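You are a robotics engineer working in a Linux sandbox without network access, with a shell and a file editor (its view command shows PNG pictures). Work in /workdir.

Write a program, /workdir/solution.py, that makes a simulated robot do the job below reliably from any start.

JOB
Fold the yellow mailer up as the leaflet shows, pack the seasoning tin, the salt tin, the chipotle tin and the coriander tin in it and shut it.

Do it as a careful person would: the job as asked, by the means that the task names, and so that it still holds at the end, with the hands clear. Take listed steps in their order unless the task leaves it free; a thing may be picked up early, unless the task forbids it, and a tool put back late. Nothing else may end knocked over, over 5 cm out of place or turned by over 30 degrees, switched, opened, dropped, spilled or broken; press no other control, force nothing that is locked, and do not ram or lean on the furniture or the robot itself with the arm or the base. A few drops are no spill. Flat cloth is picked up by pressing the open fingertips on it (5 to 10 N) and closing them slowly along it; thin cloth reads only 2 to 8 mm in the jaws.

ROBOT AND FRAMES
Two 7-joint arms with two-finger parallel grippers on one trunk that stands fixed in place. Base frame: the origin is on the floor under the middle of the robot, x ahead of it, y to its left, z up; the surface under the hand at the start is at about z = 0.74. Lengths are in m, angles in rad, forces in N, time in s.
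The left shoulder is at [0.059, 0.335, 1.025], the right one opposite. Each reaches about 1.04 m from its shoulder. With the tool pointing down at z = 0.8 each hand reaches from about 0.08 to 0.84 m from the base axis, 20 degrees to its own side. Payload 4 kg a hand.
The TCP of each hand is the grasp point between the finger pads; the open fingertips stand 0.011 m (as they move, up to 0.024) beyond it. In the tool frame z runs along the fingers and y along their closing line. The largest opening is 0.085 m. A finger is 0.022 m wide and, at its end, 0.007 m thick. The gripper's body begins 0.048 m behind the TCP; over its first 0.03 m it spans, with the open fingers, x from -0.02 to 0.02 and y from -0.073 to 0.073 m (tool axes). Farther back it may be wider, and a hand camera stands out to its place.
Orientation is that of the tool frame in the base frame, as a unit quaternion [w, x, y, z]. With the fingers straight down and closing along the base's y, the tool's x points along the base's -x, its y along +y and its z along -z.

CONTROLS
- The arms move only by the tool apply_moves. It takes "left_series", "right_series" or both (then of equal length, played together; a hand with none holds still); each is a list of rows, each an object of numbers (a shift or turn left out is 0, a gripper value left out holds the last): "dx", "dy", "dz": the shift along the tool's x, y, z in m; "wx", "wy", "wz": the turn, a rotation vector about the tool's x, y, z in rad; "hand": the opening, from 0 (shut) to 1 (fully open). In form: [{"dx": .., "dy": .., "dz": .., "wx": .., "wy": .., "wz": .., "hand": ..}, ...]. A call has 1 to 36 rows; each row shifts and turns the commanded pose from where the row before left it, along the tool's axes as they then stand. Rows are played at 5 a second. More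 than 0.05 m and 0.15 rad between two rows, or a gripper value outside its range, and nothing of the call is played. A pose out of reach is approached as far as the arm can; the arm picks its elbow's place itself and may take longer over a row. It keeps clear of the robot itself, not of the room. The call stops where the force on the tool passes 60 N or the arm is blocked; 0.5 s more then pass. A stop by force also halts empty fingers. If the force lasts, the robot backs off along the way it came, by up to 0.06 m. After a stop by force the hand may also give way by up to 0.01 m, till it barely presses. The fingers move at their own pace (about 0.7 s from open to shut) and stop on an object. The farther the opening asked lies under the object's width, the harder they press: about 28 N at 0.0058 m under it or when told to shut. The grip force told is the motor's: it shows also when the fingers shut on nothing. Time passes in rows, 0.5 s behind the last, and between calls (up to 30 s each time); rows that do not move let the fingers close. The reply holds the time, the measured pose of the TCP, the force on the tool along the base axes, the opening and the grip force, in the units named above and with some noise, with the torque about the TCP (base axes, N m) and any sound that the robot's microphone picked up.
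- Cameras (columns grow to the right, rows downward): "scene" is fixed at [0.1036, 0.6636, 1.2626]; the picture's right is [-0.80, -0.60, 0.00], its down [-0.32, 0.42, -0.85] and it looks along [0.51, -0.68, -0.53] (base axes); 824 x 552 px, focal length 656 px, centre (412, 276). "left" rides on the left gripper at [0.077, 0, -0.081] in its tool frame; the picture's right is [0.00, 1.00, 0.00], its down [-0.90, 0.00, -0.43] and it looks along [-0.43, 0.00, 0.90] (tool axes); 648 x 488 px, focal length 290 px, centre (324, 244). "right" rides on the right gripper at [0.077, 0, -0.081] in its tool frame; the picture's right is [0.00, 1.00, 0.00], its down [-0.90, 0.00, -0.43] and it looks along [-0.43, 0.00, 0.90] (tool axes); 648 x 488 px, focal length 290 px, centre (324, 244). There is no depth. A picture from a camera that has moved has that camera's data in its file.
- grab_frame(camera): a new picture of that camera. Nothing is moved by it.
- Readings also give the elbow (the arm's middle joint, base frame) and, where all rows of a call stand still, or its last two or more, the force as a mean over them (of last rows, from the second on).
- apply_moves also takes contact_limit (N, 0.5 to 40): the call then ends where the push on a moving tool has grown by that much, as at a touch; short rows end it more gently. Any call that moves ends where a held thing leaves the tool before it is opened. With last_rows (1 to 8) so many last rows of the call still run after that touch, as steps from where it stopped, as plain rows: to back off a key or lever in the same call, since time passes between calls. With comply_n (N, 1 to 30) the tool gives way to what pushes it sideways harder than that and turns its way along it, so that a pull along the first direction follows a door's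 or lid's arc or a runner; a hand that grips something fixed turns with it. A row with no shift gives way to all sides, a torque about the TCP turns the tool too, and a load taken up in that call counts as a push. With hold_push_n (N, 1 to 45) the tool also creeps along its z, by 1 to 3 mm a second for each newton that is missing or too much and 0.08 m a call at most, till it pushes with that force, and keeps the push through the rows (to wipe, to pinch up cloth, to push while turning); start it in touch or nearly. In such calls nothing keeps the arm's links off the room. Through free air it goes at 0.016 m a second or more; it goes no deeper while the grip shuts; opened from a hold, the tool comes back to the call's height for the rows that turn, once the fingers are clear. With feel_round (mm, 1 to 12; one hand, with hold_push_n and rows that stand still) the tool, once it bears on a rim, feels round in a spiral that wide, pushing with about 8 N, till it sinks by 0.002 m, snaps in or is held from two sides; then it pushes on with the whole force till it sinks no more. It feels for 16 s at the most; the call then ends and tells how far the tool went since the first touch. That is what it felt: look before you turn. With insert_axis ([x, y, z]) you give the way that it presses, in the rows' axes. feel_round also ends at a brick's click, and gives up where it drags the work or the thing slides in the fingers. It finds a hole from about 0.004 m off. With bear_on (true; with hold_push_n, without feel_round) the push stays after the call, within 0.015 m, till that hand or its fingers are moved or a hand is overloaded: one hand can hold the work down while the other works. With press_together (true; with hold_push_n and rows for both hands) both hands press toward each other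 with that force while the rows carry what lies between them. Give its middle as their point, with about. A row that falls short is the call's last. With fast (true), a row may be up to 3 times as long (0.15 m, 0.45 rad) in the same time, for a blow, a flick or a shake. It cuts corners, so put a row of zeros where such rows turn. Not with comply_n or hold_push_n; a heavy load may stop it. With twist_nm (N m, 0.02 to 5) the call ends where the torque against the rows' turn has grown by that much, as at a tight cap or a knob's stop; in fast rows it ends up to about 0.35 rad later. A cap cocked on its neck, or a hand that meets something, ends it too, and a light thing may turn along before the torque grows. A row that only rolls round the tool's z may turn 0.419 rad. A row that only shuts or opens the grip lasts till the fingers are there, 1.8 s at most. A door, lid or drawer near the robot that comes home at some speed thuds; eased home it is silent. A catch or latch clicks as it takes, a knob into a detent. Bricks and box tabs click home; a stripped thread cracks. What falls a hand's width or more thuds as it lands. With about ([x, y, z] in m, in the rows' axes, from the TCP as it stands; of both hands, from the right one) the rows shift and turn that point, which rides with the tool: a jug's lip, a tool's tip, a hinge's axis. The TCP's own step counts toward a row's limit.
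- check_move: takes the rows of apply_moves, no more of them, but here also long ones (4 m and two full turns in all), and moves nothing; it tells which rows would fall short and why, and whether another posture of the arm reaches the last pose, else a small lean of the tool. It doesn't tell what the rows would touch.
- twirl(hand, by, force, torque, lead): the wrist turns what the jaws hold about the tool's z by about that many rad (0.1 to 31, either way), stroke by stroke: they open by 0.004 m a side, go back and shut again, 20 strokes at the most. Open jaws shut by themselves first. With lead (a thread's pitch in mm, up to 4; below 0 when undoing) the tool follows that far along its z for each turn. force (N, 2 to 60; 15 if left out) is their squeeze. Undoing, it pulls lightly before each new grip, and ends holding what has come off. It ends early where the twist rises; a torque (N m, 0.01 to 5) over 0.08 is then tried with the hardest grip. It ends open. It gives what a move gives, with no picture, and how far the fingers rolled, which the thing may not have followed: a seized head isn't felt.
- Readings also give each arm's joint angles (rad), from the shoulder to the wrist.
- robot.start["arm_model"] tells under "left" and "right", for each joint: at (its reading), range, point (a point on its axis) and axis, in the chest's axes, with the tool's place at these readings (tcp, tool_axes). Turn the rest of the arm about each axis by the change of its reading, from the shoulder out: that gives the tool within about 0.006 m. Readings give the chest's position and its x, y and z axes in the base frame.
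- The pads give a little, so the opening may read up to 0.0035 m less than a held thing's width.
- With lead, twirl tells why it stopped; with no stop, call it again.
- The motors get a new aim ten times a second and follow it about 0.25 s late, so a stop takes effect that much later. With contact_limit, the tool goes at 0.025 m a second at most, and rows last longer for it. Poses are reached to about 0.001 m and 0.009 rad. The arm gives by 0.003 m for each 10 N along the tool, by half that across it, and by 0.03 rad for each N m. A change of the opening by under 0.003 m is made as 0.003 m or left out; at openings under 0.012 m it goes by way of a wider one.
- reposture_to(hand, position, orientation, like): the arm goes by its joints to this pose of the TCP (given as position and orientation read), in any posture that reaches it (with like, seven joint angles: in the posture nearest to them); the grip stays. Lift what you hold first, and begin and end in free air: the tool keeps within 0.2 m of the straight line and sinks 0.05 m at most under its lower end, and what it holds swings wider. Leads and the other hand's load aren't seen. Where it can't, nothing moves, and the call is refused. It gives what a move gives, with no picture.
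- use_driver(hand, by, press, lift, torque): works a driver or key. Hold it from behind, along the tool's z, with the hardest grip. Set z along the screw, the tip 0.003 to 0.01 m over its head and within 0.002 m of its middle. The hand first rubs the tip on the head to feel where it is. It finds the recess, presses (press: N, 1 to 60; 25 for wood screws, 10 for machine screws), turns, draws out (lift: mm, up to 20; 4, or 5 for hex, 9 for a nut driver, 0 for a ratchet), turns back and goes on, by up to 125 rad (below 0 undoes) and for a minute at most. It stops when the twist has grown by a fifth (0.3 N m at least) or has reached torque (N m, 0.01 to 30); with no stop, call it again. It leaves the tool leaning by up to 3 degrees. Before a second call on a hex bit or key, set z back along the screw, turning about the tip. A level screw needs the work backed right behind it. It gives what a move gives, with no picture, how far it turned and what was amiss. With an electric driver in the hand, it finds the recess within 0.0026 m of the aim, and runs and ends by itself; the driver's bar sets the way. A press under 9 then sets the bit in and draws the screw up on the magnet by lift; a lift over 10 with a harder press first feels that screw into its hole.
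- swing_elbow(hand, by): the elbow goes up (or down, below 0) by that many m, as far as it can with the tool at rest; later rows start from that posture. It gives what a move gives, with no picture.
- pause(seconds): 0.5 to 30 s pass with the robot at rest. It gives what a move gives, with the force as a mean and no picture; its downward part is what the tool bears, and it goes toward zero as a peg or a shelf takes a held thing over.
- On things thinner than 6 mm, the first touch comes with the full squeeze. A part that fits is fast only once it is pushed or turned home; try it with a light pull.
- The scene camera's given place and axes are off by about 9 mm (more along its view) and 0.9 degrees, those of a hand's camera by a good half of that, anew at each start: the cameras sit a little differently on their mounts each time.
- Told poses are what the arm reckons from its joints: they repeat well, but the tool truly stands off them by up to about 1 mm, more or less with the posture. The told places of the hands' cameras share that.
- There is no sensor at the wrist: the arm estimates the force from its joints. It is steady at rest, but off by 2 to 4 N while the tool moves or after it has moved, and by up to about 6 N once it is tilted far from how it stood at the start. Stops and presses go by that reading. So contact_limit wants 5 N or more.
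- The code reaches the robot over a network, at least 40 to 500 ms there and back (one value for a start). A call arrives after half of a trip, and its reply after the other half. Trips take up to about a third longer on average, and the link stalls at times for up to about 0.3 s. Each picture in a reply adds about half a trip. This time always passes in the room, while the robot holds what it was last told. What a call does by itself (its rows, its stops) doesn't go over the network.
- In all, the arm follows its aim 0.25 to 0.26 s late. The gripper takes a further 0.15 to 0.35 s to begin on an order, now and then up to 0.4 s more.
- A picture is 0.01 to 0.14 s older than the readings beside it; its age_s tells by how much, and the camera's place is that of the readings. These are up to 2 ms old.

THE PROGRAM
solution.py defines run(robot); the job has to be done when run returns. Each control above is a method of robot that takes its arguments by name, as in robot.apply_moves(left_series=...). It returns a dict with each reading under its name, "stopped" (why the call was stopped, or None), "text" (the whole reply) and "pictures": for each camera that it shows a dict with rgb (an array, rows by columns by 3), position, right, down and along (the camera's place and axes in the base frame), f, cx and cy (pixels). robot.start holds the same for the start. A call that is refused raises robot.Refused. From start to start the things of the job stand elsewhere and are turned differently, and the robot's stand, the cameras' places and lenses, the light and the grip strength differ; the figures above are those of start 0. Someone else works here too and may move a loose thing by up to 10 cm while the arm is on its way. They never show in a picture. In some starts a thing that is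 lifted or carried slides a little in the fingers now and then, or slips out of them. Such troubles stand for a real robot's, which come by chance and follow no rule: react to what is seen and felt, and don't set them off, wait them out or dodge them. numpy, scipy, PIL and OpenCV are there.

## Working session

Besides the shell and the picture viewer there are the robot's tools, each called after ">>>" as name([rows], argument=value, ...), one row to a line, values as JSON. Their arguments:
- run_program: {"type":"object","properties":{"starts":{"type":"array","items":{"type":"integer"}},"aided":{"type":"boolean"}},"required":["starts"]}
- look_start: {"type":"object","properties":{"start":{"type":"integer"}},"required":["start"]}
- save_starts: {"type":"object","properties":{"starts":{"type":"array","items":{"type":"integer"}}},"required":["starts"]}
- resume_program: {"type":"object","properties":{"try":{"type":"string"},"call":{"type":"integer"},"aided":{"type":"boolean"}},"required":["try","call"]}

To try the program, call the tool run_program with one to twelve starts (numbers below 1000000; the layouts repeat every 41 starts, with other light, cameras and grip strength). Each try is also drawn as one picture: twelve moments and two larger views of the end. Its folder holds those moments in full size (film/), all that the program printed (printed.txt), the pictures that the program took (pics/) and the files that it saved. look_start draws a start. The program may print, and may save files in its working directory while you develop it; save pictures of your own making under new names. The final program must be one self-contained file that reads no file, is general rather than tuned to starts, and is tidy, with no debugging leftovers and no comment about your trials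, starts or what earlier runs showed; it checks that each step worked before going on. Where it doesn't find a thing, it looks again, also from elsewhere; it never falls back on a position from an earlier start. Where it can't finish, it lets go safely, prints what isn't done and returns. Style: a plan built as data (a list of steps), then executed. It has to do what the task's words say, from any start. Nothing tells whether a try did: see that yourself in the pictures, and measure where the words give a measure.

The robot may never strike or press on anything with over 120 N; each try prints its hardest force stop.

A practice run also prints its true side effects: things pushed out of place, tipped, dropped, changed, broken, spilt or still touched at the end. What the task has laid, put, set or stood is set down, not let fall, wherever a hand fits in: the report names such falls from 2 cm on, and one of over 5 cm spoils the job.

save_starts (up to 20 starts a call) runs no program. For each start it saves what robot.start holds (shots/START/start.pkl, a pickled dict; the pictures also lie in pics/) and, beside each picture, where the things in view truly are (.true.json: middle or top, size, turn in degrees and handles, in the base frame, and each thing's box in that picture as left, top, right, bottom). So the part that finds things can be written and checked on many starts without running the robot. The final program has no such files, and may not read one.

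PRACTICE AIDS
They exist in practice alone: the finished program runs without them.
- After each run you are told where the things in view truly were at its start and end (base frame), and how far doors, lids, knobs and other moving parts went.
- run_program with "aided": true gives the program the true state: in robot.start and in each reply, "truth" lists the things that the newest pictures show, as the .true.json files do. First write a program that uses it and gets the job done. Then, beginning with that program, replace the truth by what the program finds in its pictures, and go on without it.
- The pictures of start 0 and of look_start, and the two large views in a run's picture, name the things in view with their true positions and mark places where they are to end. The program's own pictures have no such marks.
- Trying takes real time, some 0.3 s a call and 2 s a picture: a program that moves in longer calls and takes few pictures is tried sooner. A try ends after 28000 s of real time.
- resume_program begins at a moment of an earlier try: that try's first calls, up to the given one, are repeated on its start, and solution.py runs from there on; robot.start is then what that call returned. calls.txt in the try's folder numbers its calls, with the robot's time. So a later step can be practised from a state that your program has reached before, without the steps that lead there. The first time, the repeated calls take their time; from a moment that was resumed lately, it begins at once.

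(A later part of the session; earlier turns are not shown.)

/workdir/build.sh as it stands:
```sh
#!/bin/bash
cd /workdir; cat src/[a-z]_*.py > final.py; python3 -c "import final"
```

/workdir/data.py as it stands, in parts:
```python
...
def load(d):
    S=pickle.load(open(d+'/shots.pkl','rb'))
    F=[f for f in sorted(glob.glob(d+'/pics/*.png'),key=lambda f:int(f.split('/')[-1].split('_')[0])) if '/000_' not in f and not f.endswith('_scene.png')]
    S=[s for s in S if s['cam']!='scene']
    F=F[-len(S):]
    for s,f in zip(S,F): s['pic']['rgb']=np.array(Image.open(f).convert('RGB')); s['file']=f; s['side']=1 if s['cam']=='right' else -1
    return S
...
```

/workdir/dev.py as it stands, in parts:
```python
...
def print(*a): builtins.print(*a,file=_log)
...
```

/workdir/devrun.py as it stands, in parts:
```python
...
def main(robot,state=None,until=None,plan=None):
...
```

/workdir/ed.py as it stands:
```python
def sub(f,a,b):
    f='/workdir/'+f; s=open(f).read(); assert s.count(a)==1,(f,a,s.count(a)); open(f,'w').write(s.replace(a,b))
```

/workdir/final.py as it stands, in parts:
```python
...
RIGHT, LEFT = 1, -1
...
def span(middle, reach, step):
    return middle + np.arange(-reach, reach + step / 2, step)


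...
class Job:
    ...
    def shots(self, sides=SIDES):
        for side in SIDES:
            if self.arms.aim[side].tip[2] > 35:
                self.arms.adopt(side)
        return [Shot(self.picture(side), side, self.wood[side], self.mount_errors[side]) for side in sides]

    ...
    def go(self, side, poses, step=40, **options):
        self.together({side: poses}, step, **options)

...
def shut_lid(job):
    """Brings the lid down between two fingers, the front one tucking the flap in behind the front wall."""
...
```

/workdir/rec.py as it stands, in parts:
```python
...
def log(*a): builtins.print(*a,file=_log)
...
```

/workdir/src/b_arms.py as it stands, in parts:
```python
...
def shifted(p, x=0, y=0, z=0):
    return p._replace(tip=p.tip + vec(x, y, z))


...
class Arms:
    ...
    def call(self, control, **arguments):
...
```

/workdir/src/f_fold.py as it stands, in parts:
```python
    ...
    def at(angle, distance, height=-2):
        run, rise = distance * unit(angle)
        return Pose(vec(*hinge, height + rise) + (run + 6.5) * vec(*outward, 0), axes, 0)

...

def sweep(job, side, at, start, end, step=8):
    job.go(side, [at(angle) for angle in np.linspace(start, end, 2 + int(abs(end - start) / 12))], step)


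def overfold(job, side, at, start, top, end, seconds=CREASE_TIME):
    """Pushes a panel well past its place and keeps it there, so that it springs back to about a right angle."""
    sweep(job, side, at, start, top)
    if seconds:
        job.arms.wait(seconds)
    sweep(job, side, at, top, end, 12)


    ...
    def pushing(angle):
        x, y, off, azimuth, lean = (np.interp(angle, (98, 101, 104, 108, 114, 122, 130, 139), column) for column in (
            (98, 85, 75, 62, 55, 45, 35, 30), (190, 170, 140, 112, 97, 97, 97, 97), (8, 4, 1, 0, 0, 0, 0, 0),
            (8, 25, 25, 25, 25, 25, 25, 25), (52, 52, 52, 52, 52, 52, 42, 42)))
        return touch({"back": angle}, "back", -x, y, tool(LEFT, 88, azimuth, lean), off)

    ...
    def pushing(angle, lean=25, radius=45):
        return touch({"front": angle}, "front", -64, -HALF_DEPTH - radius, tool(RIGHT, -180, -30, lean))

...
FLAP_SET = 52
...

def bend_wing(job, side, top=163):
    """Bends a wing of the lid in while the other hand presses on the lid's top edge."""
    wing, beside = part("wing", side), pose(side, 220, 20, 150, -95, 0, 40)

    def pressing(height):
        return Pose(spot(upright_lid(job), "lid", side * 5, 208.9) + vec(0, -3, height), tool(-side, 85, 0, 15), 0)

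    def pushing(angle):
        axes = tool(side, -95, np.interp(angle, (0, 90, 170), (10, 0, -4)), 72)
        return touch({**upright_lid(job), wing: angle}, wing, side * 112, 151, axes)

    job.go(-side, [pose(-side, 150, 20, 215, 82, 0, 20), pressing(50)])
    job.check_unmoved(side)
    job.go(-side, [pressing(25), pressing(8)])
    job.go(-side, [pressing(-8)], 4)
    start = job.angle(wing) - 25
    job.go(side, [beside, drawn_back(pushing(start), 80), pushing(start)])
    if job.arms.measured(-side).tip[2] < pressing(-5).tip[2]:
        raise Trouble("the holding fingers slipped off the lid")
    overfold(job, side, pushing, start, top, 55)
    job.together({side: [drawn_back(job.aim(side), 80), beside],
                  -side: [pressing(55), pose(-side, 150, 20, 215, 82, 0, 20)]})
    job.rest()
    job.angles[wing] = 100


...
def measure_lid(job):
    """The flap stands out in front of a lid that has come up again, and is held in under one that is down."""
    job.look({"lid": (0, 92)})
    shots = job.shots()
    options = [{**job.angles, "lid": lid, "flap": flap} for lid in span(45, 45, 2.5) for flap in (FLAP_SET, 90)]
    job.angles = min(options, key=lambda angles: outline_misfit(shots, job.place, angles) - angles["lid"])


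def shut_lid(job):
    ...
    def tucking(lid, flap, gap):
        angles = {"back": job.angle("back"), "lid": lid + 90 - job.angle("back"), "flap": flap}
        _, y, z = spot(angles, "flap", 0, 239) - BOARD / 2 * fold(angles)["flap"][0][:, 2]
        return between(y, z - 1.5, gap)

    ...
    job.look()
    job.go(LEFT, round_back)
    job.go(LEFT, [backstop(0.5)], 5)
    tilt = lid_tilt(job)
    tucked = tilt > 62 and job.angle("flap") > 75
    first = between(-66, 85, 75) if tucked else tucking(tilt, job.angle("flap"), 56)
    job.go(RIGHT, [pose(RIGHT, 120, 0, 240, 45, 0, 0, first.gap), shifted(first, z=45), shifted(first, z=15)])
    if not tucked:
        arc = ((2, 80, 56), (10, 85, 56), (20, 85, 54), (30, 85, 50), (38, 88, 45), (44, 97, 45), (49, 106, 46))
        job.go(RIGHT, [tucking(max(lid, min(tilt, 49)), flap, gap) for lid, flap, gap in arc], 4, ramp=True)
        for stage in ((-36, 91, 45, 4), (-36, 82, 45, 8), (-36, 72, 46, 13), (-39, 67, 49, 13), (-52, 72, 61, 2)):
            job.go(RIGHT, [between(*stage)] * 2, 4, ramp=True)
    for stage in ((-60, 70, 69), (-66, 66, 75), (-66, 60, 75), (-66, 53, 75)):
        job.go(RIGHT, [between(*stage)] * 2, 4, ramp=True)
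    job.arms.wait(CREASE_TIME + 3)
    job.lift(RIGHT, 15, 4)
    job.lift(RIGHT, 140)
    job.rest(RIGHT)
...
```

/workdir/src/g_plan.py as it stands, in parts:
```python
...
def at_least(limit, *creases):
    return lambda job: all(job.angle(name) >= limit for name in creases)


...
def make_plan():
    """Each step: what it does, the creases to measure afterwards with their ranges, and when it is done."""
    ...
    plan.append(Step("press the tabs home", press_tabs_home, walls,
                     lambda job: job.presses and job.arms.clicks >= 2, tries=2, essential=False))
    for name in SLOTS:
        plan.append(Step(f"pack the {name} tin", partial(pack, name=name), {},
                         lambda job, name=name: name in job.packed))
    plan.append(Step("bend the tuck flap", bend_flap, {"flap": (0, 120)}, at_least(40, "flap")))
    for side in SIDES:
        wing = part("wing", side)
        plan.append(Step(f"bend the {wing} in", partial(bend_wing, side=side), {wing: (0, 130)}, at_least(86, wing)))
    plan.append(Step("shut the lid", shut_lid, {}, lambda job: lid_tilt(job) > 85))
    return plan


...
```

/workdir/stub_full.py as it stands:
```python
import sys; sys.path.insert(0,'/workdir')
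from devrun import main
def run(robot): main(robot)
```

>>> resume_program(try="063_start2", call=438, aided=true)

```text
start 2: the program ran to its end; ended at 924 s after 33 calls; force stops 0; side effects: none; picture: runs/065_start2/film.png
truly, at the start (base frame, m): yellow mailer middle [0.41, -0.113, 0.741], turned -114.0 degrees; seasoning tin middle [0.591, 0.117, 0.749], turned -10.0 degrees; yellow mailer inside top [0.414, -0.114, 0.743], turned -114.0 degrees; salt tin middle [0.607, 0.02, 0.749], turned -146.0 degrees; chipotle tin middle [0.459, -0.425, 0.749], turned 79.0 degrees; coriander tin middle [0.597, -0.368, 0.749], turned -147.0 degrees; yellow mailer right lid wing middle [0.516, -0.267, 0.741], turned to 0.0 degrees (shut 90.0, open 0.0); yellow mailer right back ear middle [0.439, -0.243, 0.741], turned to 0.0 degrees (shut 90.0, open 0.0); yellow mailer tuck flap middle [0.625, -0.208, 0.741], turned to -0.0 degrees (shut 90.0, open 0.0); yellow mailer right inner wall middle [0.337, -0.278, 0.741], turned to -0.0 degrees (shut 90.0, open 0.0); yellow mailer right wall top middle [0.349, -0.25, 0.741], turned to -0.0 degrees (shut 90.0, open 0.0); yellow mailer lid middle [0.556, -0.177, 0.741], turned to -0.0 degrees (shut 90.0, open 0.0); yellow mailer right outer wall middle [0.362, -0.22, 0.741], turned to -0.0 degrees (shut 90.0, open 0.0); yellow mailer back wall middle [0.484, -0.145, 0.741], turned to -0.0 degrees (shut 90.0, open 0.0)
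truly, at the end (base frame, m): yellow mailer middle [0.461, 0.002, 0.741], turned -90.0 degrees; seasoning tin middle [0.463, 0.027, 0.752], turned -89.0 degrees; yellow mailer inside top [0.465, 0.002, 0.743], turned -90.0 degrees; salt tin middle [0.461, 0.028, 0.77], turned 93.0 degrees; chipotle tin middle [0.464, -0.025, 0.752], turned -89.0 degrees; coriander tin middle [0.466, -0.025, 0.77], turned -89.0 degrees; yellow mailer right lid wing middle [0.49, -0.077, 0.849], turned to 86.5 degrees (shut 90.0, open 0.0); yellow mailer left lid wing middle [0.489, 0.078, 0.849], turned to 93.1 degrees (shut 90.0, open 0.0); yellow mailer right wall top middle [0.462, -0.084, 0.799], turned to 90.5 degrees (shut 90.0, open 0.0); yellow mailer left wall top middle [0.461, 0.087, 0.799], turned to 94.0 degrees (shut 90.0, open 0.0); yellow mailer tuck flap middle [0.489, 0.002, 0.915], turned to 51.0 degrees (shut 90.0, open 0.0); yellow mailer right outer wall middle [0.462, -0.087, 0.771], turned to 89.5 degrees (shut 90.0, open 0.0); yellow mailer left outer wall middle [0.461, 0.09, 0.771], turned to 89.5 degrees (shut 90.0, open 0.0); yellow mailer right inner wall middle [0.462, -0.08, 0.771], turned to 88.8 degrees (shut 90.0, open 0.0); yellow mailer left inner wall middle [0.461, 0.083, 0.771], turned to 85.2 degrees (shut 90.0, open 0.0); yellow mailer lid middle [0.51, 0.002, 0.849], turned to 0.6 degrees (shut 90.0, open 0.0)
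truly, parts that move: yellow mailer right lid wing turns from 90 (shut) to 0 (open) degrees: 0 at the start, -5.4 to 86.5 on the way, 86.5 at the end; yellow mailer right back ear turns from 90 (shut) to 0 (open) degrees: 0 at the start, -34.4 to 140.8 on the way, 89.4 at the end; yellow mailer tuck flap turns from 90 (shut) to 0 (open) degrees: -0 at the start, -0 to 101.7 on the way, 51 at the end; yellow mailer right inner wall turns from 90 (shut) to 0 (open) degrees: -0 at the start, -0 to 109.4 on the way, 88.8 at the end; yellow mailer right wall top turns from 90 (shut) to 0 (open) degrees: -0 at the start, -0.9 to 95.2 on the way, 90.5 at the end; yellow mailer lid turns from 90 (shut) to 0 (open) degrees: -0 at the start, -0.1 to 9.2 on the way, 0.6 at the end; yellow mailer right outer wall turns from 90 (shut) to 0 (open) degrees: -0 at the start, -0 to 90.5 on the way, 89.5 at the end; yellow mailer back wall turns from 90 (shut) to 0 (open) degrees: -0 at the start, -0 to 150 on the way, 90.7 at the end
```

```bash
cd /workdir; ./L -v 065; cat runs/065_start2/calls.txt | sed -n '1,40p' | awk '{printf "%s:%s%s ", $1,$2,substr($4,1,1)}'
```

```text
== runs/065_start2
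 look#440 [ -2 466 0] ba=90 fl=51(83) LBE=89 LT=94(83) RBE=89 RO=90 RT=91(83)
 look#449 [ -2 464 3] fl=51(83) LFE=89 LI=85(97) LO=90 LT=94(83) RFE=89 RT=91(83) RW=86
#449 t=828 45s bend the right wing in ok Fr=4 Fl=12 
 look#451 [ -2 464 3] fl=51(83) LT=94(83) RI=89(97) RT=91(83)
 look#460 [ -2 461 0] fl=51(83) LT=94(83) LW=93 RI=89(97) RT=90(83)
#460 t=859 96s bend the left wing in ok Fr=11 Fl=6 
 look#463 [ -2 461 0] fl=51(83) LT=94(83) LW=93 RI=89(97) RT=90(83) RW=86
 look#466 [ -2 461 0] fl=51(83) LT=94(83) LW=93 RI=89(97) RT=90(83) RW=86
 look#469 [ -2 461 0] fl=51(83) LT=94(83) LW=93 RI=89(97) RT=90(83) RW=86
 look#471 [ -2 461 0] fl=51(83) LT=94(83) RI=89(97) RT=90(83)
#471 t=923 146s wait FAILED 
1:2.2a 2:17.9r 3:33.2r 4:34.2a 5:34.3g 6:34.5g 7:37.1a 8:37.2g 9:37.4g 10:40.6a 11:40.7g 12:40.8g 13:43.7a 14:43.8g 15:44.0g 16:49.0a 17:49.1g 18:49.3g 19:54.2g 20:54.4g 21:54.7c 22:59.5a 23:59.6g 24:61.0a 25:61.1g 26:62.7a 27:64.7a 28:65.7a 29:68.6a 30:69.4a 31:70.2a 32:71.4a 33:73.2a 34:73.3g 35:75.7a 36:75.8c 37:80.8a 38:81.0g 39:82.3a 40:82.4g 
```

```bash
cd /workdir && python3 - <<'E'
from ed import sub
sub('src/f_fold.py','''def sweep(job, side, at, start, end, step=8):
    job.go(side, [at(angle) for angle in np.linspace(start, end, 2 + int(abs(end - start) / 12))], step)
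''','''def arc(at, start, end):
    return [at(angle) for angle in np.linspace(start, end, 2 + int(abs(end - start) / 12))]


def sweep(job, side, at, start, end, step=8):
    job.go(side, arc(at, start, end), step)
''')
sub('src/f_fold.py','''def bend_wing(job, side, top=163):
    """Bends a wing of the lid in while the other hand presses on the lid's top edge."""''','''def bend_wing(job, side, top=172, dwell_rows=9):
    """Lays a wing flat against the lid while the other hand presses on the lid's top edge.
    The time spent there sets the crease, so it is counted in the rows of a single call."""''')
sub('src/f_fold.py','''    overfold(job, side, pushing, start, top, 55)
''','''    sweep(job, side, pushing, start, 115)
    job.go(side, arc(pushing, 115, top) + [pushing(top)] * dwell_rows + arc(pushing, top, 115)[1:], 10)
    sweep(job, side, pushing, 115, 55, 12)
''')
sub('src/f_fold.py','''    job.angles[wing] = 100''','''    job.angles[wing] = 94''')
sub('src/f_fold.py','''        arc = ((2, 80, 56), (10, 85, 56), (20, 85, 54), (30, 85, 50), (38, 88, 45), (44, 97, 45), (49, 106, 46))
        job.go(RIGHT, [tucking(max(lid, min(tilt, 49)), flap, gap) for lid, flap, gap in arc], 4, ramp=True)''','''        way = ((2, 80, 56), (10, 85, 56), (20, 85, 54), (30, 85, 50), (38, 88, 45), (44, 97, 45), (49, 106, 46))
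        job.go(RIGHT, [tucking(max(lid, min(tilt, 49)), flap, gap) for lid, flap, gap in way], 4, ramp=True)''')
sub('src/g_plan.py','at_least(86, wing)','at_least(82, wing)')
E
./build.sh; cat > solution.py <<'E'
import sys; sys.path.insert(0,'/workdir')
import devrun
from devrun import *
def run(robot):
    main(robot,state='/workdir/runs/063_start2/state_438.pkl',plan=make_plan()[-3:])
E
```

```text
(no output)
```

>>> resume_program(try="063_start2", call=438, aided=true)

```text
start 2: the program ran to its end; ended at 933 s after 59 calls; force stops 0; side effects: none; picture: runs/066_start2/film.png
truly, at the start (base frame, m): yellow mailer middle [0.41, -0.113, 0.741], turned -114.0 degrees; seasoning tin middle [0.591, 0.117, 0.749], turned -10.0 degrees; yellow mailer inside top [0.414, -0.114, 0.743], turned -114.0 degrees; salt tin middle [0.607, 0.02, 0.749], turned -146.0 degrees; chipotle tin middle [0.459, -0.425, 0.749], turned 79.0 degrees; coriander tin middle [0.597, -0.368, 0.749], turned -147.0 degrees; yellow mailer right lid wing middle [0.516, -0.267, 0.741], turned to 0.0 degrees (shut 90.0, open 0.0); yellow mailer right back ear middle [0.439, -0.243, 0.741], turned to 0.0 degrees (shut 90.0, open 0.0); yellow mailer tuck flap middle [0.625, -0.208, 0.741], turned to -0.0 degrees (shut 90.0, open 0.0); yellow mailer right inner wall middle [0.337, -0.278, 0.741], turned to -0.0 degrees (shut 90.0, open 0.0); yellow mailer right wall top middle [0.349, -0.25, 0.741], turned to -0.0 degrees (shut 90.0, open 0.0); yellow mailer lid middle [0.556, -0.177, 0.741], turned to -0.0 degrees (shut 90.0, open 0.0); yellow mailer right outer wall middle [0.362, -0.22, 0.741], turned to -0.0 degrees (shut 90.0, open 0.0); yellow mailer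 back wall middle [0.484, -0.145, 0.741], turned to -0.0 degrees (shut 90.0, open 0.0)
truly, at the end (base frame, m): yellow mailer left wall top middle [0.46, 0.088, 0.799], turned to 94.0 degrees (shut 90.0, open 0.0); yellow mailer right wall top middle [0.462, -0.083, 0.799], turned to 90.5 degrees (shut 90.0, open 0.0); yellow mailer left outer wall middle [0.46, 0.091, 0.771], turned to 89.5 degrees (shut 90.0, open 0.0); yellow mailer right outer wall middle [0.462, -0.086, 0.771], turned to 89.5 degrees (shut 90.0, open 0.0); yellow mailer left lid wing middle [0.462, 0.078, 0.776], turned to 94.0 degrees (shut 90.0, open 0.0); yellow mailer left inner wall middle [0.46, 0.084, 0.771], turned to 85.3 degrees (shut 90.0, open 0.0); yellow mailer right lid wing middle [0.463, -0.073, 0.776], turned to 93.8 degrees (shut 90.0, open 0.0); yellow mailer right inner wall middle [0.462, -0.079, 0.771], turned to 88.8 degrees (shut 90.0, open 0.0); yellow mailer lid middle [0.462, 0.002, 0.797], turned to 91.5 degrees (shut 90.0, open 0.0); yellow mailer front wall middle [0.409, 0.002, 0.77], turned to 89.3 degrees (shut 90.0, open 0.0); yellow mailer tuck flap middle [0.412, 0.002, 0.769], turned to 88.0 degrees (shut 90.0, open 0.0); yellow mailer back wall middle [0.512, 0.003, 0.771], turned to 91.1 degrees (shut 90.0, open 0.0)
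truly, parts that move: yellow mailer right lid wing turns from 90 (shut) to 0 (open) degrees: 0 at the start, -1.2 to 117 on the way, 93.8 at the end; yellow mailer right back ear turns from 90 (shut) to 0 (open) degrees: 0 at the start, 0 to 89.4 on the way, 89.4 at the end; yellow mailer tuck flap turns from 90 (shut) to 0 (open) degrees: -0 at the start, -0 to 117.9 on the way, 88 at the end; yellow mailer right inner wall turns from 90 (shut) to 0 (open) degrees: -0 at the start, -0 to 88.8 on the way, 88.8 at the end; yellow mailer right wall top turns from 90 (shut) to 0 (open) degrees: -0 at the start, -0 to 90.6 on the way, 90.5 at the end; yellow mailer lid turns from 90 (shut) to 0 (open) degrees: -0 at the start, -0.1 to 91.5 on the way, 91.5 at the end; yellow mailer right outer wall turns from 90 (shut) to 0 (open) degrees: -0 at the start, -0 to 89.5 on the way, 89.5 at the end; yellow mailer back wall turns from 90 (shut) to 0 (open) degrees: -0 at the start, -0 to 91.3 on the way, 91.1 at the end
```

```bash
cd /workdir && ./L -v 066
```

```text
== runs/066_start2
 look#440 [ -2 466 0] ba=90 fl=51(83) LBE=89 LT=94(83) RBE=89 RO=90 RT=91(83)
 look#450 [ -2 464 4] fl=51(83) LI=85(97) LO=90 LT=94(83) RI=89(97) RT=90(83) RW=94
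#450 t=831 52s bend the right wing in ok Fr=4 Fl=11 
 look#452 [ -2 464 4] fl=51(83) LI=85(97) LT=94(83) RI=89(97) RT=90(83)
 look#462 [ -2 461 0] fl=51(83) LI=85(97) LT=94(83) LW=94 RI=89(97) RT=90(83)
#462 t=864 103s bend the left wing in ok Fr=11 Fl=7 
 look#464 [ -2 461 0] fl=51(83) LI=85(97) LT=94(83) RI=89(97) RT=90(83)
 *** #469 stopped in row 2 (right hand): the held thing left the tool
 look#486 [ -2 461 1] fl=88 fr=89 LI=85(97) LT=94(83) li=92(83) RI=89(97) RT=90(83)
 lid merits 90.0 90 [(52.5, 52, 1121), (80, 90, 514), (85, 90, 455), (87.5, 90, 446), (90, 90, 446), (90, 52, 745)]
 look#497 [ -2 461 1] LI=85(97) LT=94(83) RI=89(97) RT=90(83)
#497 t=933 203s shut the lid ok Fr=6 Fl=8 
```

```bash
cd /workdir && cat > solution.py <<'E'
import sys; sys.path.insert(0,'/workdir')
import devrun
from devrun import *
def run(robot):
    plan=make_plan()[-3:]; n={'k':0}
    def shut(job):
        e=-11 if n['k']==0 else 0; n['k']+=1; log('  INJECT',e); go=job.go
        def off(side,poses,*a,**k):
            if side==RIGHT: poses=[shifted(p,y=e) for p in poses]
            return go(side,poses,*a,**k)
        job.go=off
        try: shut_lid(job)
        finally: del job.go
    plan[-1]=plan[-1]._replace(action=shut)
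    main(robot,state='/workdir/runs/063_start2/state_438.pkl',plan=plan)
E
```

```text
(no output)
```

>>> resume_program(try="063_start2", call=438, aided=true)

```text
start 2: the program ran to its end; ended at 1011 s after 99 calls; force stops 0; side effects: none; picture: runs/067_start2/film.png
truly, at the start (base frame, m): yellow mailer middle [0.41, -0.113, 0.741], turned -114.0 degrees; seasoning tin middle [0.591, 0.117, 0.749], turned -10.0 degrees; yellow mailer inside top [0.414, -0.114, 0.743], turned -114.0 degrees; salt tin middle [0.607, 0.02, 0.749], turned -146.0 degrees; chipotle tin middle [0.459, -0.425, 0.749], turned 79.0 degrees; coriander tin middle [0.597, -0.368, 0.749], turned -147.0 degrees; yellow mailer right lid wing middle [0.516, -0.267, 0.741], turned to 0.0 degrees (shut 90.0, open 0.0); yellow mailer right back ear middle [0.439, -0.243, 0.741], turned to 0.0 degrees (shut 90.0, open 0.0); yellow mailer tuck flap middle [0.625, -0.208, 0.741], turned to -0.0 degrees (shut 90.0, open 0.0); yellow mailer right inner wall middle [0.337, -0.278, 0.741], turned to -0.0 degrees (shut 90.0, open 0.0); yellow mailer right wall top middle [0.349, -0.25, 0.741], turned to -0.0 degrees (shut 90.0, open 0.0); yellow mailer lid middle [0.556, -0.177, 0.741], turned to -0.0 degrees (shut 90.0, open 0.0); yellow mailer right outer wall middle [0.362, -0.22, 0.741], turned to -0.0 degrees (shut 90.0, open 0.0); yellow mailer back wall middle [0.484, -0.145, 0.741], turned to -0.0 degrees (shut 90.0, open 0.0)
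truly, at the end (base frame, m): yellow mailer left wall top middle [0.403, 0.085, 0.799], turned to 93.8 degrees (shut 90.0, open 0.0); yellow mailer right wall top middle [0.403, -0.086, 0.8], turned to 90.3 degrees (shut 90.0, open 0.0); yellow mailer left outer wall middle [0.403, 0.088, 0.771], turned to 89.5 degrees (shut 90.0, open 0.0); yellow mailer right outer wall middle [0.403, -0.089, 0.771], turned to 89.5 degrees (shut 90.0, open 0.0); yellow mailer left lid wing middle [0.404, 0.075, 0.776], turned to 93.7 degrees (shut 90.0, open 0.0); yellow mailer left inner wall middle [0.403, 0.081, 0.771], turned to 85.4 degrees (shut 90.0, open 0.0); yellow mailer right lid wing middle [0.404, -0.076, 0.776], turned to 93.7 degrees (shut 90.0, open 0.0); yellow mailer right inner wall middle [0.403, -0.082, 0.771], turned to 89.0 degrees (shut 90.0, open 0.0); yellow mailer lid middle [0.403, -0.001, 0.797], turned to 91.5 degrees (shut 90.0, open 0.0); yellow mailer front wall middle [0.351, -0.001, 0.77], turned to 89.5 degrees (shut 90.0, open 0.0); yellow mailer tuck flap middle [0.354, -0.001, 0.77], turned to 88.0 degrees (shut 90.0, open 0.0); yellow mailer back wall middle [0.454, -0.001, 0.771], turned to 91.0 degrees (shut 90.0, open 0.0)
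truly, parts that move: yellow mailer right lid wing turns from 90 (shut) to 0 (open) degrees: 0 at the start, -1.2 to 116.2 on the way, 93.7 at the end; yellow mailer right back ear turns from 90 (shut) to 0 (open) degrees: 0 at the start, 0 to 89.4 on the way, 89.4 at the end; yellow mailer tuck flap turns from 90 (shut) to 0 (open) degrees: -0 at the start, -0 to 118.4 on the way, 88 at the end; yellow mailer right inner wall turns from 90 (shut) to 0 (open) degrees: -0 at the start, -0 to 89 on the way, 89 at the end; yellow mailer right wall top turns from 90 (shut) to 0 (open) degrees: -0 at the start, -0 to 90.6 on the way, 90.3 at the end; yellow mailer lid turns from 90 (shut) to 0 (open) degrees: -0 at the start, -0.5 to 91.5 on the way, 91.5 at the end; yellow mailer right outer wall turns from 90 (shut) to 0 (open) degrees: -0 at the start, -0 to 89.5 on the way, 89.5 at the end; yellow mailer back wall turns from 90 (shut) to 0 (open) degrees: -0 at the start, -0 to 91.3 on the way, 91 at the end
```

```bash
cd /workdir && ./L -v 067 | sed 's/ L[IT]=[0-9]*([0-9]*)//g; s/ R[IT]=[0-9]*([0-9]*)//g'
```

```text
== runs/067_start2
 look#440 [ -2 466 0] ba=90 fl=51(83) LBE=89 RBE=89 RO=90
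 look#450 [ -2 463 4] fl=51(83) LO=90 RW=94
#450 t=830 52s bend the right wing in ok Fr=5 Fl=10 
 look#452 [ -2 463 4] fl=51(83)
 look#462 [ -1 461 -1] fl=51(83) LW=94
#462 t=862 103s bend the left wing in ok Fr=8 Fl=8 
 INJECT -11
 look#464 [ -1 461 -1] fl=51(83)
 *** #476 stopped in row 3 (right hand): the held thing left the tool
 *** #480 stopped in row 4 (right hand): the held thing left the tool
 *** #481 stopped in row 6 (right hand): the held thing left the tool
 *** #482 stopped in row 6 (right hand): the held thing left the tool
 MOVED 57
 look#489 [ 1 405 -1] fl=58(90) LFE=89
 lid merits 12.5 90 [(52.5, 52, 2371), (80, 90, 1933), (85, 90, 1874), (87.5, 90, 1824), (90, 90, 1818), (90, 52, 2083)]
 look#500 [ 1 405 -1] fl=58(90)
 INJECT 0
 look#502 [ 1 405 -1] fl=58(90)
 look#526 [ 1 403 0] fl=88 li=92(83)
 lid merits 90.0 90 [(52.5, 52, 876), (80, 90, 284), (85, 90, 236), (87.5, 90, 222), (90, 90, 221), (90, 52, 501)]
 look#537 [ 1 403 0] fr=90
#537 t=1011 341s shut the lid ok Fr=47 Fl=11 
```

```bash
cd /workdir && python3 - <<'E'
import glob,cv2,numpy as np,pickle
F=sorted(glob.glob('runs/067_start2/pics/*.png')); print([f.split('/')[-1][:-4] for f in F])
S=pickle.load(open('runs/067_start2/shots.pkl','rb')); print([(s['n'],s['cam'],s['truth'].get('lid',{}).get('now'),s['truth'].get('tuck flap',{}).get('now')) for s in S])
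F=[f for f in F if '/000' not in f][-len(S):]
ims=[cv2.imread(f) for s,f in zip(S,F) if s['n'] in(490,491,527,528)]
cv2.imwrite('pics/m.png',cv2.resize(np.vstack([np.hstack(ims[:2]),np.hstack(ims[2:4])]),None,fx=.8,fy=.8,interpolation=cv2.INTER_AREA))
E
./J 067_start2 465 487 | cut -c1-150
```

```text
['488_left', '490_right', '499_right', '500_left', '502_left', '512_right', '513_left', '514_right', '515_left', '540_right', '541_left', '542_right', '543_left', '544_right', '545_left', '552_right', '553_left', '554_right', '555_left', '579_right', '580_left', '581_right', '582_left', '583_right', '584_left', '590_right', '591_left']
[(440, 'right', -0.1, 51.1), (449, 'right', None, 51.0), (450, 'left', 0.7, 51.0), (452, 'left', 0.7, 51.0), (461, 'right', 0.5, 51.0), (462, 'left', 0.5, 51.0), (463, 'right', 0.5, 51.0), (464, 'left', 0.5, 51.0), (488, 'right', None, 58.2), (489, 'left', None, 58.2), (490, 'right', None, 58.2), (491, 'left', None, 58.2), (492, 'right', None, 58.2), (493, 'left', None, 58.2), (499, 'right', None, 58.2), (500, 'left', None, 58.2), (501, 'right', None, 58.2), (502, 'left', None, 58.2), (525, 'right', 91.5, None), (526, 'left', 91.5, 88.0), (527, 'right', 91.5, 88.0), (528, 'left', 91.5, 88.0), (529, 'right', 91.5, 88.0), (530, 'left', 91.5, 88.0), (536, 'right', 91.5, 88.0), (537, 'left', 91.5, 88.0)]
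465 app r tip [198 455 190] F [-2 -1 -2] l tip [-28 538 30] F [-0 2 -6]
466 app r tip [198 455 190] F [-2 -1 -2] l tip [-29 524 30] F [-1 4 -4]
467 app r tip [-25 494 178] F [-2 -1 -2] l tip [-29 524 31] F [-1 4 -4]
468 app r tip [-28 438 112] F [-1 4 16] l tip [-29 524 31] F [-1 3 -4]
469 app r tip [-28 440 107] F [-1 2 16] l tip [-29 524 31] F [-1 3 -4]
470 app r tip [-28 436 102] F [-0 -3 19] l tip [-29 524 31] F [-1 4 -4]
471 app r tip [-28 435 95] F [ 0 -4 19] l tip [-29 524 31] F [-1 4 -5]
472 app r tip [-28 433 93] F [ 2 -5 24] l tip [-29 524 31] F [-1 4 -5]
473 app r tip [-29 432 89] F [-1 3 19] l tip [-29 524 31] F [-1 3 -5]
474 app r tip [-29 426 90] F [ 1 -4 26] l tip [-29 524 31] F [-1 3 -5]
475 app r tip [-29 425 90] F [ 3 -2 29] l tip [-29 524 31] F [-1 3 -5]
476 app r tip [-31 431 89] F [-3 -1 7] l tip [-29 525 31] F [-2 3 -5]
477 app r tip [-31 432 87] F [ 1 3 42] l tip [-29 524 31] F [-1 3 -5]
478 app r tip [-32 434 85] F [ 2 4 47] l tip [-29 524 31] F [-1 3 -5]
480 app r tip [-33 423 89] F [-1 -3 3] l tip [-29 525 30] F [-1 4 -5]
481 app r tip [-33 419 91] F [-1 -0 3] l tip [-29 524 31] F [-1 3 -5]
482 app r tip [-33 419 90] F [-1 -2 4] l tip [-29 524 31] F [-1 2 -5]
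483 app r tip [-33 417 89] F [-3 -2 33] l tip [-29 524 31] F [-1 2 -5]
484 app r tip [-27 400 206] F [-3 -1 -1] l tip [-29 524 31] F [-1 2 -5]
485 app r tip [199 437 186] F [-3 -2 0] l tip [-29 524 31] F [-1 3 -5]
486 app r tip [199 437 187] F [-1 -2 0] l tip [-197 483 70] F [-2 3 -4]
```

View /workdir/pics/m.png

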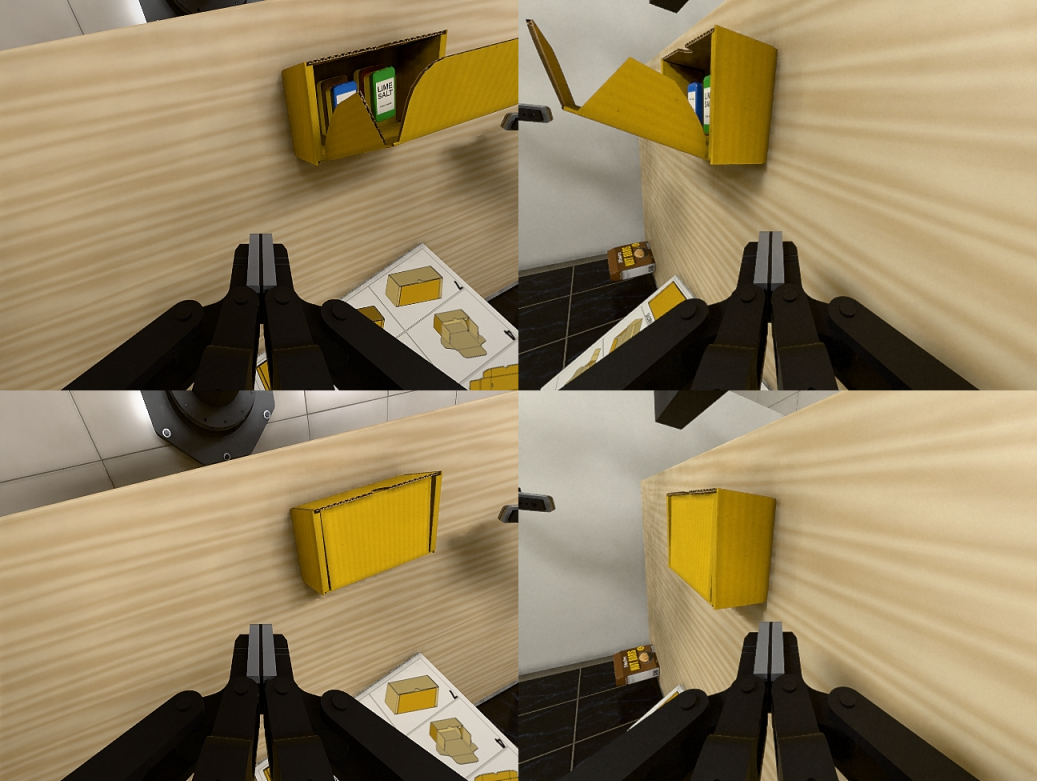

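```bash
cd /workdir && python3 - <<'E'
from ed import sub
sub('src/f_fold.py','''    options = [{**job.angles, "lid": lid, "flap": flap} for lid in span(45, 45, 2.5) for flap in (FLAP_SET, 90)]
''','''    options = [{**job.angles, "lid": lid, "flap": flap}
               for flap, lids in ((FLAP_SET, span(45, 45, 2.5)), (90, span(75, 15, 2.5))) for lid in lids]
''')
E
./build.sh; cp stub_full.py solution.py
```

```text
(no output)
```

>>> run_program(starts=[18,19,21,22,25,26,29,41,42,49,46,54], aided=true)

```text
start 18: the program ran to its end; ended at 1035 s after 543 calls; force stops 0; side effects: gift flap is still touched; picture: runs/068_start18/film.png
truly, at the start (base frame, m): yellow mailer middle [0.409, -0.079, 0.741], turned -76.0 degrees; seasoning tin middle [0.445, 0.267, 0.749], turned 112.0 degrees; yellow mailer inside top [0.413, -0.078, 0.743], turned -76.0 degrees; salt tin middle [0.61, 0.122, 0.749], turned -163.0 degrees; chipotle tin middle [0.467, -0.474, 0.749], turned 69.0 degrees; coriander tin middle [0.462, -0.378, 0.749], turned -2.0 degrees; yellow mailer right inner wall middle [0.452, -0.256, 0.741], turned to -0.0 degrees (shut 90.0, open 0.0); yellow mailer left outer wall middle [0.381, 0.035, 0.741], turned to -0.0 degrees (shut 90.0, open 0.0); yellow mailer left wall top middle [0.374, 0.066, 0.741], turned to -0.0 degrees (shut 90.0, open 0.0); yellow mailer right wall top middle [0.445, -0.225, 0.741], turned to -0.0 degrees (shut 90.0, open 0.0); yellow mailer left inner wall middle [0.366, 0.097, 0.741], turned to -0.0 degrees (shut 90.0, open 0.0); yellow mailer left front ear middle [0.307, 0.006, 0.741], turned to -0.0 degrees (shut 90.0, open 0.0); yellow mailer left back ear middle [0.461, 0.044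, 0.741], turned to 0.0 degrees (shut 90.0, open 0.0); yellow mailer right outer wall middle [0.437, -0.194, 0.741], turned to -0.0 degrees (shut 90.0, open 0.0); yellow mailer right back ear middle [0.512, -0.165, 0.741], turned to 0.0 degrees (shut 90.0, open 0.0); yellow mailer front wall middle [0.331, -0.098, 0.741], turned to 0.0 degrees (shut 90.0, open 0.0)
truly, at the end (base frame, m): yellow mailer middle [0.476, -0.078, 0.741], turned -70.0 degrees; seasoning tin middle [0.466, -0.015, 0.752], turned -70.0 degrees; yellow mailer inside top [0.479, -0.077, 0.743], turned -70.0 degrees; salt tin middle [0.469, -0.052, 0.77], turned -73.0 degrees; chipotle tin middle [0.478, -0.049, 0.752], turned -73.0 degrees; coriander tin middle [0.477, -0.101, 0.752], turned -76.0 degrees; yellow mailer tuck flap middle [0.503, -0.068, 0.9], turned to 89.2 degrees (shut 90.0, open 0.0); yellow mailer lid middle [0.525, -0.06, 0.849], turned to -2.4 degrees (shut 90.0, open 0.0); yellow mailer left lid wing middle [0.492, 0.032, 0.85], turned to -1.0 degrees (shut 90.0, open 0.0); yellow mailer right lid wing middle [0.559, -0.152, 0.85], turned to -1.1 degrees (shut 90.0, open 0.0); yellow mailer back wall middle [0.524, -0.06, 0.771], turned to 90.6 degrees (shut 90.0, open 0.0); yellow mailer left wall top middle [0.446, 0.002, 0.799], turned to 92.5 degrees (shut 90.0, open 0.0); yellow mailer right wall top middle [0.505, -0.158, 0.8], turned to 90.3 degrees (shut 90.0, open 0.0); yellow mailer right inner wall middle [0.503, -0.154, 0.771], turned to 89.0 degrees (shut 90.0, open 0.0); yellow mailer left outer wall middle [0.445, 0.005, 0.771], turned to 89.5 degrees (shut 90.0, open 0.0); yellow mailer right outer wall middle [0.506, -0.161, 0.771], turned to 89.5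 degrees (shut 90.0, open 0.0)
truly, parts that move: yellow mailer right inner wall turns from 90 (shut) to 0 (open) degrees: -0 at the start, -0 to 109.5 on the way, 89 at the end; yellow mailer left outer wall turns from 90 (shut) to 0 (open) degrees: -0 at the start, -0 to 90.4 on the way, 89.5 at the end; yellow mailer left wall top turns from 90 (shut) to 0 (open) degrees: -0 at the start, -0.6 to 99.4 on the way, 92.5 at the end; yellow mailer right wall top turns from 90 (shut) to 0 (open) degrees: -0 at the start, -0.5 to 97.3 on the way, 90.3 at the end; yellow mailer left inner wall turns from 90 (shut) to 0 (open) degrees: -0 at the start, -0 to 109.7 on the way, 86.8 at the end; yellow mailer left front ear turns from 90 (shut) to 0 (open) degrees: -0 at the start, -27.5 to 148.7 on the way, 89.4 at the end; yellow mailer left back ear turns from 90 (shut) to 0 (open) degrees: 0 at the start, -28.5 to 146.2 on the way, 89.4 at the end; yellow mailer right outer wall turns from 90 (shut) to 0 (open) degrees: -0 at the start, -0 to 90.4 on the way, 89.5 at the end

start 19: the program ran to its end; ended at 870 s after 468 calls; force stops 0; side effects: none; picture: runs/068_start19/film.png
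truly, at the start (base frame, m): yellow mailer middle [0.494, -0.017, 0.741], turned -61.0 degrees; seasoning tin middle [0.452, 0.285, 0.749], turned 43.0 degrees; yellow mailer inside top [0.497, -0.015, 0.743], turned -61.0 degrees; salt tin middle [0.595, 0.338, 0.749], turned 34.0 degrees; chipotle tin middle [0.484, -0.326, 0.749], turned 108.0 degrees; coriander tin middle [0.579, -0.361, 0.749], turned 82.0 degrees; yellow mailer left inner wall middle [0.407, 0.142, 0.741], turned to -0.0 degrees (shut 90.0, open 0.0); yellow mailer left wall top middle [0.422, 0.114, 0.741], turned to -0.0 degrees (shut 90.0, open 0.0); yellow mailer right front ear middle [0.476, -0.149, 0.741], turned to -0.0 degrees (shut 90.0, open 0.0); yellow mailer left outer wall middle [0.437, 0.086, 0.741], turned to -0.0 degrees (shut 90.0, open 0.0); yellow mailer right inner wall middle [0.58, -0.176, 0.741], turned to -0.0 degrees (shut 90.0, open 0.0); yellow mailer left back ear middle [0.512, 0.115, 0.741], turned to 0.0 degrees (shut 90.0, open 0.0); yellow mailer right wall top middle [0.565, -0.149, 0.741], turned to -0.0 degrees (shut 90.0, open 0.0); yellow mailer right outer wall middle [0.55, -0.12, 0.741], turned to -0.0 degrees (shut 90.0, open 0.0); yellow mailer left front ear middle [0.373, 0.039, 0.741], turned to -0.0 degrees (shut 90.0, open 0.0); yellow mailer left lid wing middle [0.587, 0.145, 0.741], turned to 0.0 degrees (shut 90.0, open 0.0)
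truly, at the end (base frame, m): yellow mailer middle [0.467, 0.014, 0.741], turned -87.0 degrees; yellow mailer right wall top middle [0.472, -0.072, 0.799], turned to 91.0 degrees (shut 90.0, open 0.0); yellow mailer left wall top middle [0.462, 0.099, 0.799], turned to 93.3 degrees (shut 90.0, open 0.0); yellow mailer right outer wall middle [0.472, -0.075, 0.771], turned to 89.5 degrees (shut 90.0, open 0.0); yellow mailer left outer wall middle [0.462, 0.102, 0.771], turned to 89.5 degrees (shut 90.0, open 0.0); yellow mailer right lid wing middle [0.473, -0.062, 0.776], turned to 93.5 degrees (shut 90.0, open 0.0); yellow mailer left lid wing middle [0.464, 0.09, 0.776], turned to 91.4 degrees (shut 90.0, open 0.0); yellow mailer right inner wall middle [0.472, -0.068, 0.771], turned to 88.3 degrees (shut 90.0, open 0.0); yellow mailer left inner wall middle [0.463, 0.095, 0.771], turned to 86.0 degrees (shut 90.0, open 0.0); yellow mailer lid middle [0.468, 0.014, 0.797], turned to 91.5 degrees (shut 90.0, open 0.0); yellow mailer front wall middle [0.415, 0.011, 0.77], turned to 89.3 degrees (shut 90.0, open 0.0); yellow mailer tuck flap middle [0.418, 0.011, 0.769], turned to 88.0 degrees (shut 90.0, open 0.0); yellow mailer back wall middle [0.518, 0.016, 0.771], turned to 91.1 degrees (shut 90.0, open 0.0); leaflet middle [0.848, -0.012, 0.873], turned -91.0 degrees
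truly, parts that move: yellow mailer left inner wall turns from 90 (shut) to 0 (open) degrees: -0 at the start, -0 to 109.5 on the way, 86 at the end; yellow mailer left wall top turns from 90 (shut) to 0 (open) degrees: -0 at the start, -0 to 99.6 on the way, 93.3 at the end; yellow mailer right front ear turns from 90 (shut) to 0 (open) degrees: -0 at the start, -27.8 to 147.6 on the way, 89.4 at the end; yellow mailer left outer wall turns from 90 (shut) to 0 (open) degrees: -0 at the start, -0 to 90.4 on the way, 89.5 at the end; yellow mailer right inner wall turns from 90 (shut) to 0 (open) degrees: -0 at the start, -0 to 109.9 on the way, 88.3 at the end; yellow mailer left back ear turns from 90 (shut) to 0 (open) degrees: 0 at the start, -31.4 to 147 on the way, 89.5 at the end; yellow mailer right wall top turns from 90 (shut) to 0 (open) degrees: -0 at the start, -1 to 99.1 on the way, 91 at the end; yellow mailer right outer wall turns from 90 (shut) to 0 (open) degrees: -0 at the start, -0 to 90.4 on the way, 89.5 at the end

start 21: the program ran to its end; ended at 888 s after 483 calls; force stops 0; side effects: none; picture: runs/068_start21/film.png
truly, at the start (base frame, m): yellow mailer middle [0.379, 0.004, 0.741], turned -96.0 degrees; seasoning tin middle [0.28, 0.157, 0.749], turned -41.0 degrees; yellow mailer inside top [0.383, 0.004, 0.743], turned -96.0 degrees; salt tin middle [0.543, 0.194, 0.749], turned -37.0 degrees; chipotle tin middle [0.502, -0.298, 0.749], turned -99.0 degrees; coriander tin middle [0.563, -0.432, 0.749], turned 160.0 degrees; yellow mailer right lid wing middle [0.528, -0.11, 0.741], turned to 0.0 degrees (shut 90.0, open 0.0); yellow mailer right back ear middle [0.447, -0.111, 0.741], turned to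 0.0 degrees (shut 90.0, open 0.0); yellow mailer right inner wall middle [0.36, -0.176, 0.741], turned to -0.0 degrees (shut 90.0, open 0.0); yellow mailer right wall top middle [0.363, -0.145, 0.741], turned to -0.0 degrees (shut 90.0, open 0.0); yellow mailer right outer wall middle [0.367, -0.113, 0.741], turned to -0.0 degrees (shut 90.0, open 0.0); yellow mailer left back ear middle [0.47, 0.103, 0.741], turned to 0.0 degrees (shut 90.0, open 0.0); yellow mailer left outer wall middle [0.392, 0.121, 0.741], turned to -0.0 degrees (shut 90.0, open 0.0); yellow mailer left wall top middle [0.395, 0.153, 0.741], turned to -0.0 degrees (shut 90.0, open 0.0); yellow mailer back wall middle [0.46, -0.004, 0.741], turned to -0.0 degrees (shut 90.0, open 0.0); yellow mailer left lid wing middle [0.549, 0.085, 0.741], turned to 0.0 degrees (shut 90.0, open 0.0)
truly, at the end (base frame, m): yellow mailer left wall top middle [0.453, 0.086, 0.799], turned to 94.1 degrees (shut 90.0, open 0.0); yellow mailer right wall top middle [0.47, -0.083, 0.799], turned to 93.8 degrees (shut 90.0, open 0.0); yellow mailer left outer wall middle [0.452, 0.09, 0.771], turned to 89.5 degrees (shut 90.0, open 0.0); yellow mailer right outer wall middle [0.47, -0.087, 0.771], turned to 89.5 degrees (shut 90.0, open 0.0); yellow mailer left lid wing middle [0.455, 0.077, 0.776], turned to 92.3 degrees (shut 90.0, open 0.0); yellow mailer right lid wing middle [0.47, -0.074, 0.776], turned to 93.8 degrees (shut 90.0, open 0.0); yellow mailer left inner wall middle [0.453, 0.082, 0.771], turned to 85.2 degrees (shut 90.0, open 0.0); yellow mailer right inner wall middle [0.47, -0.079, 0.771], turned to 85.5 degrees (shut 90.0, open 0.0); yellow mailer lid middle [0.462, 0.002, 0.797], turned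 to 91.5 degrees (shut 90.0, open 0.0); yellow mailer front wall middle [0.41, -0.004, 0.77], turned to 89.3 degrees (shut 90.0, open 0.0); yellow mailer tuck flap middle [0.413, -0.003, 0.769], turned to 88.0 degrees (shut 90.0, open 0.0); yellow mailer back wall middle [0.512, 0.007, 0.771], turned to 91.2 degrees (shut 90.0, open 0.0); leaflet middle [0.764, 0.014, 0.873], turned -91.0 degrees
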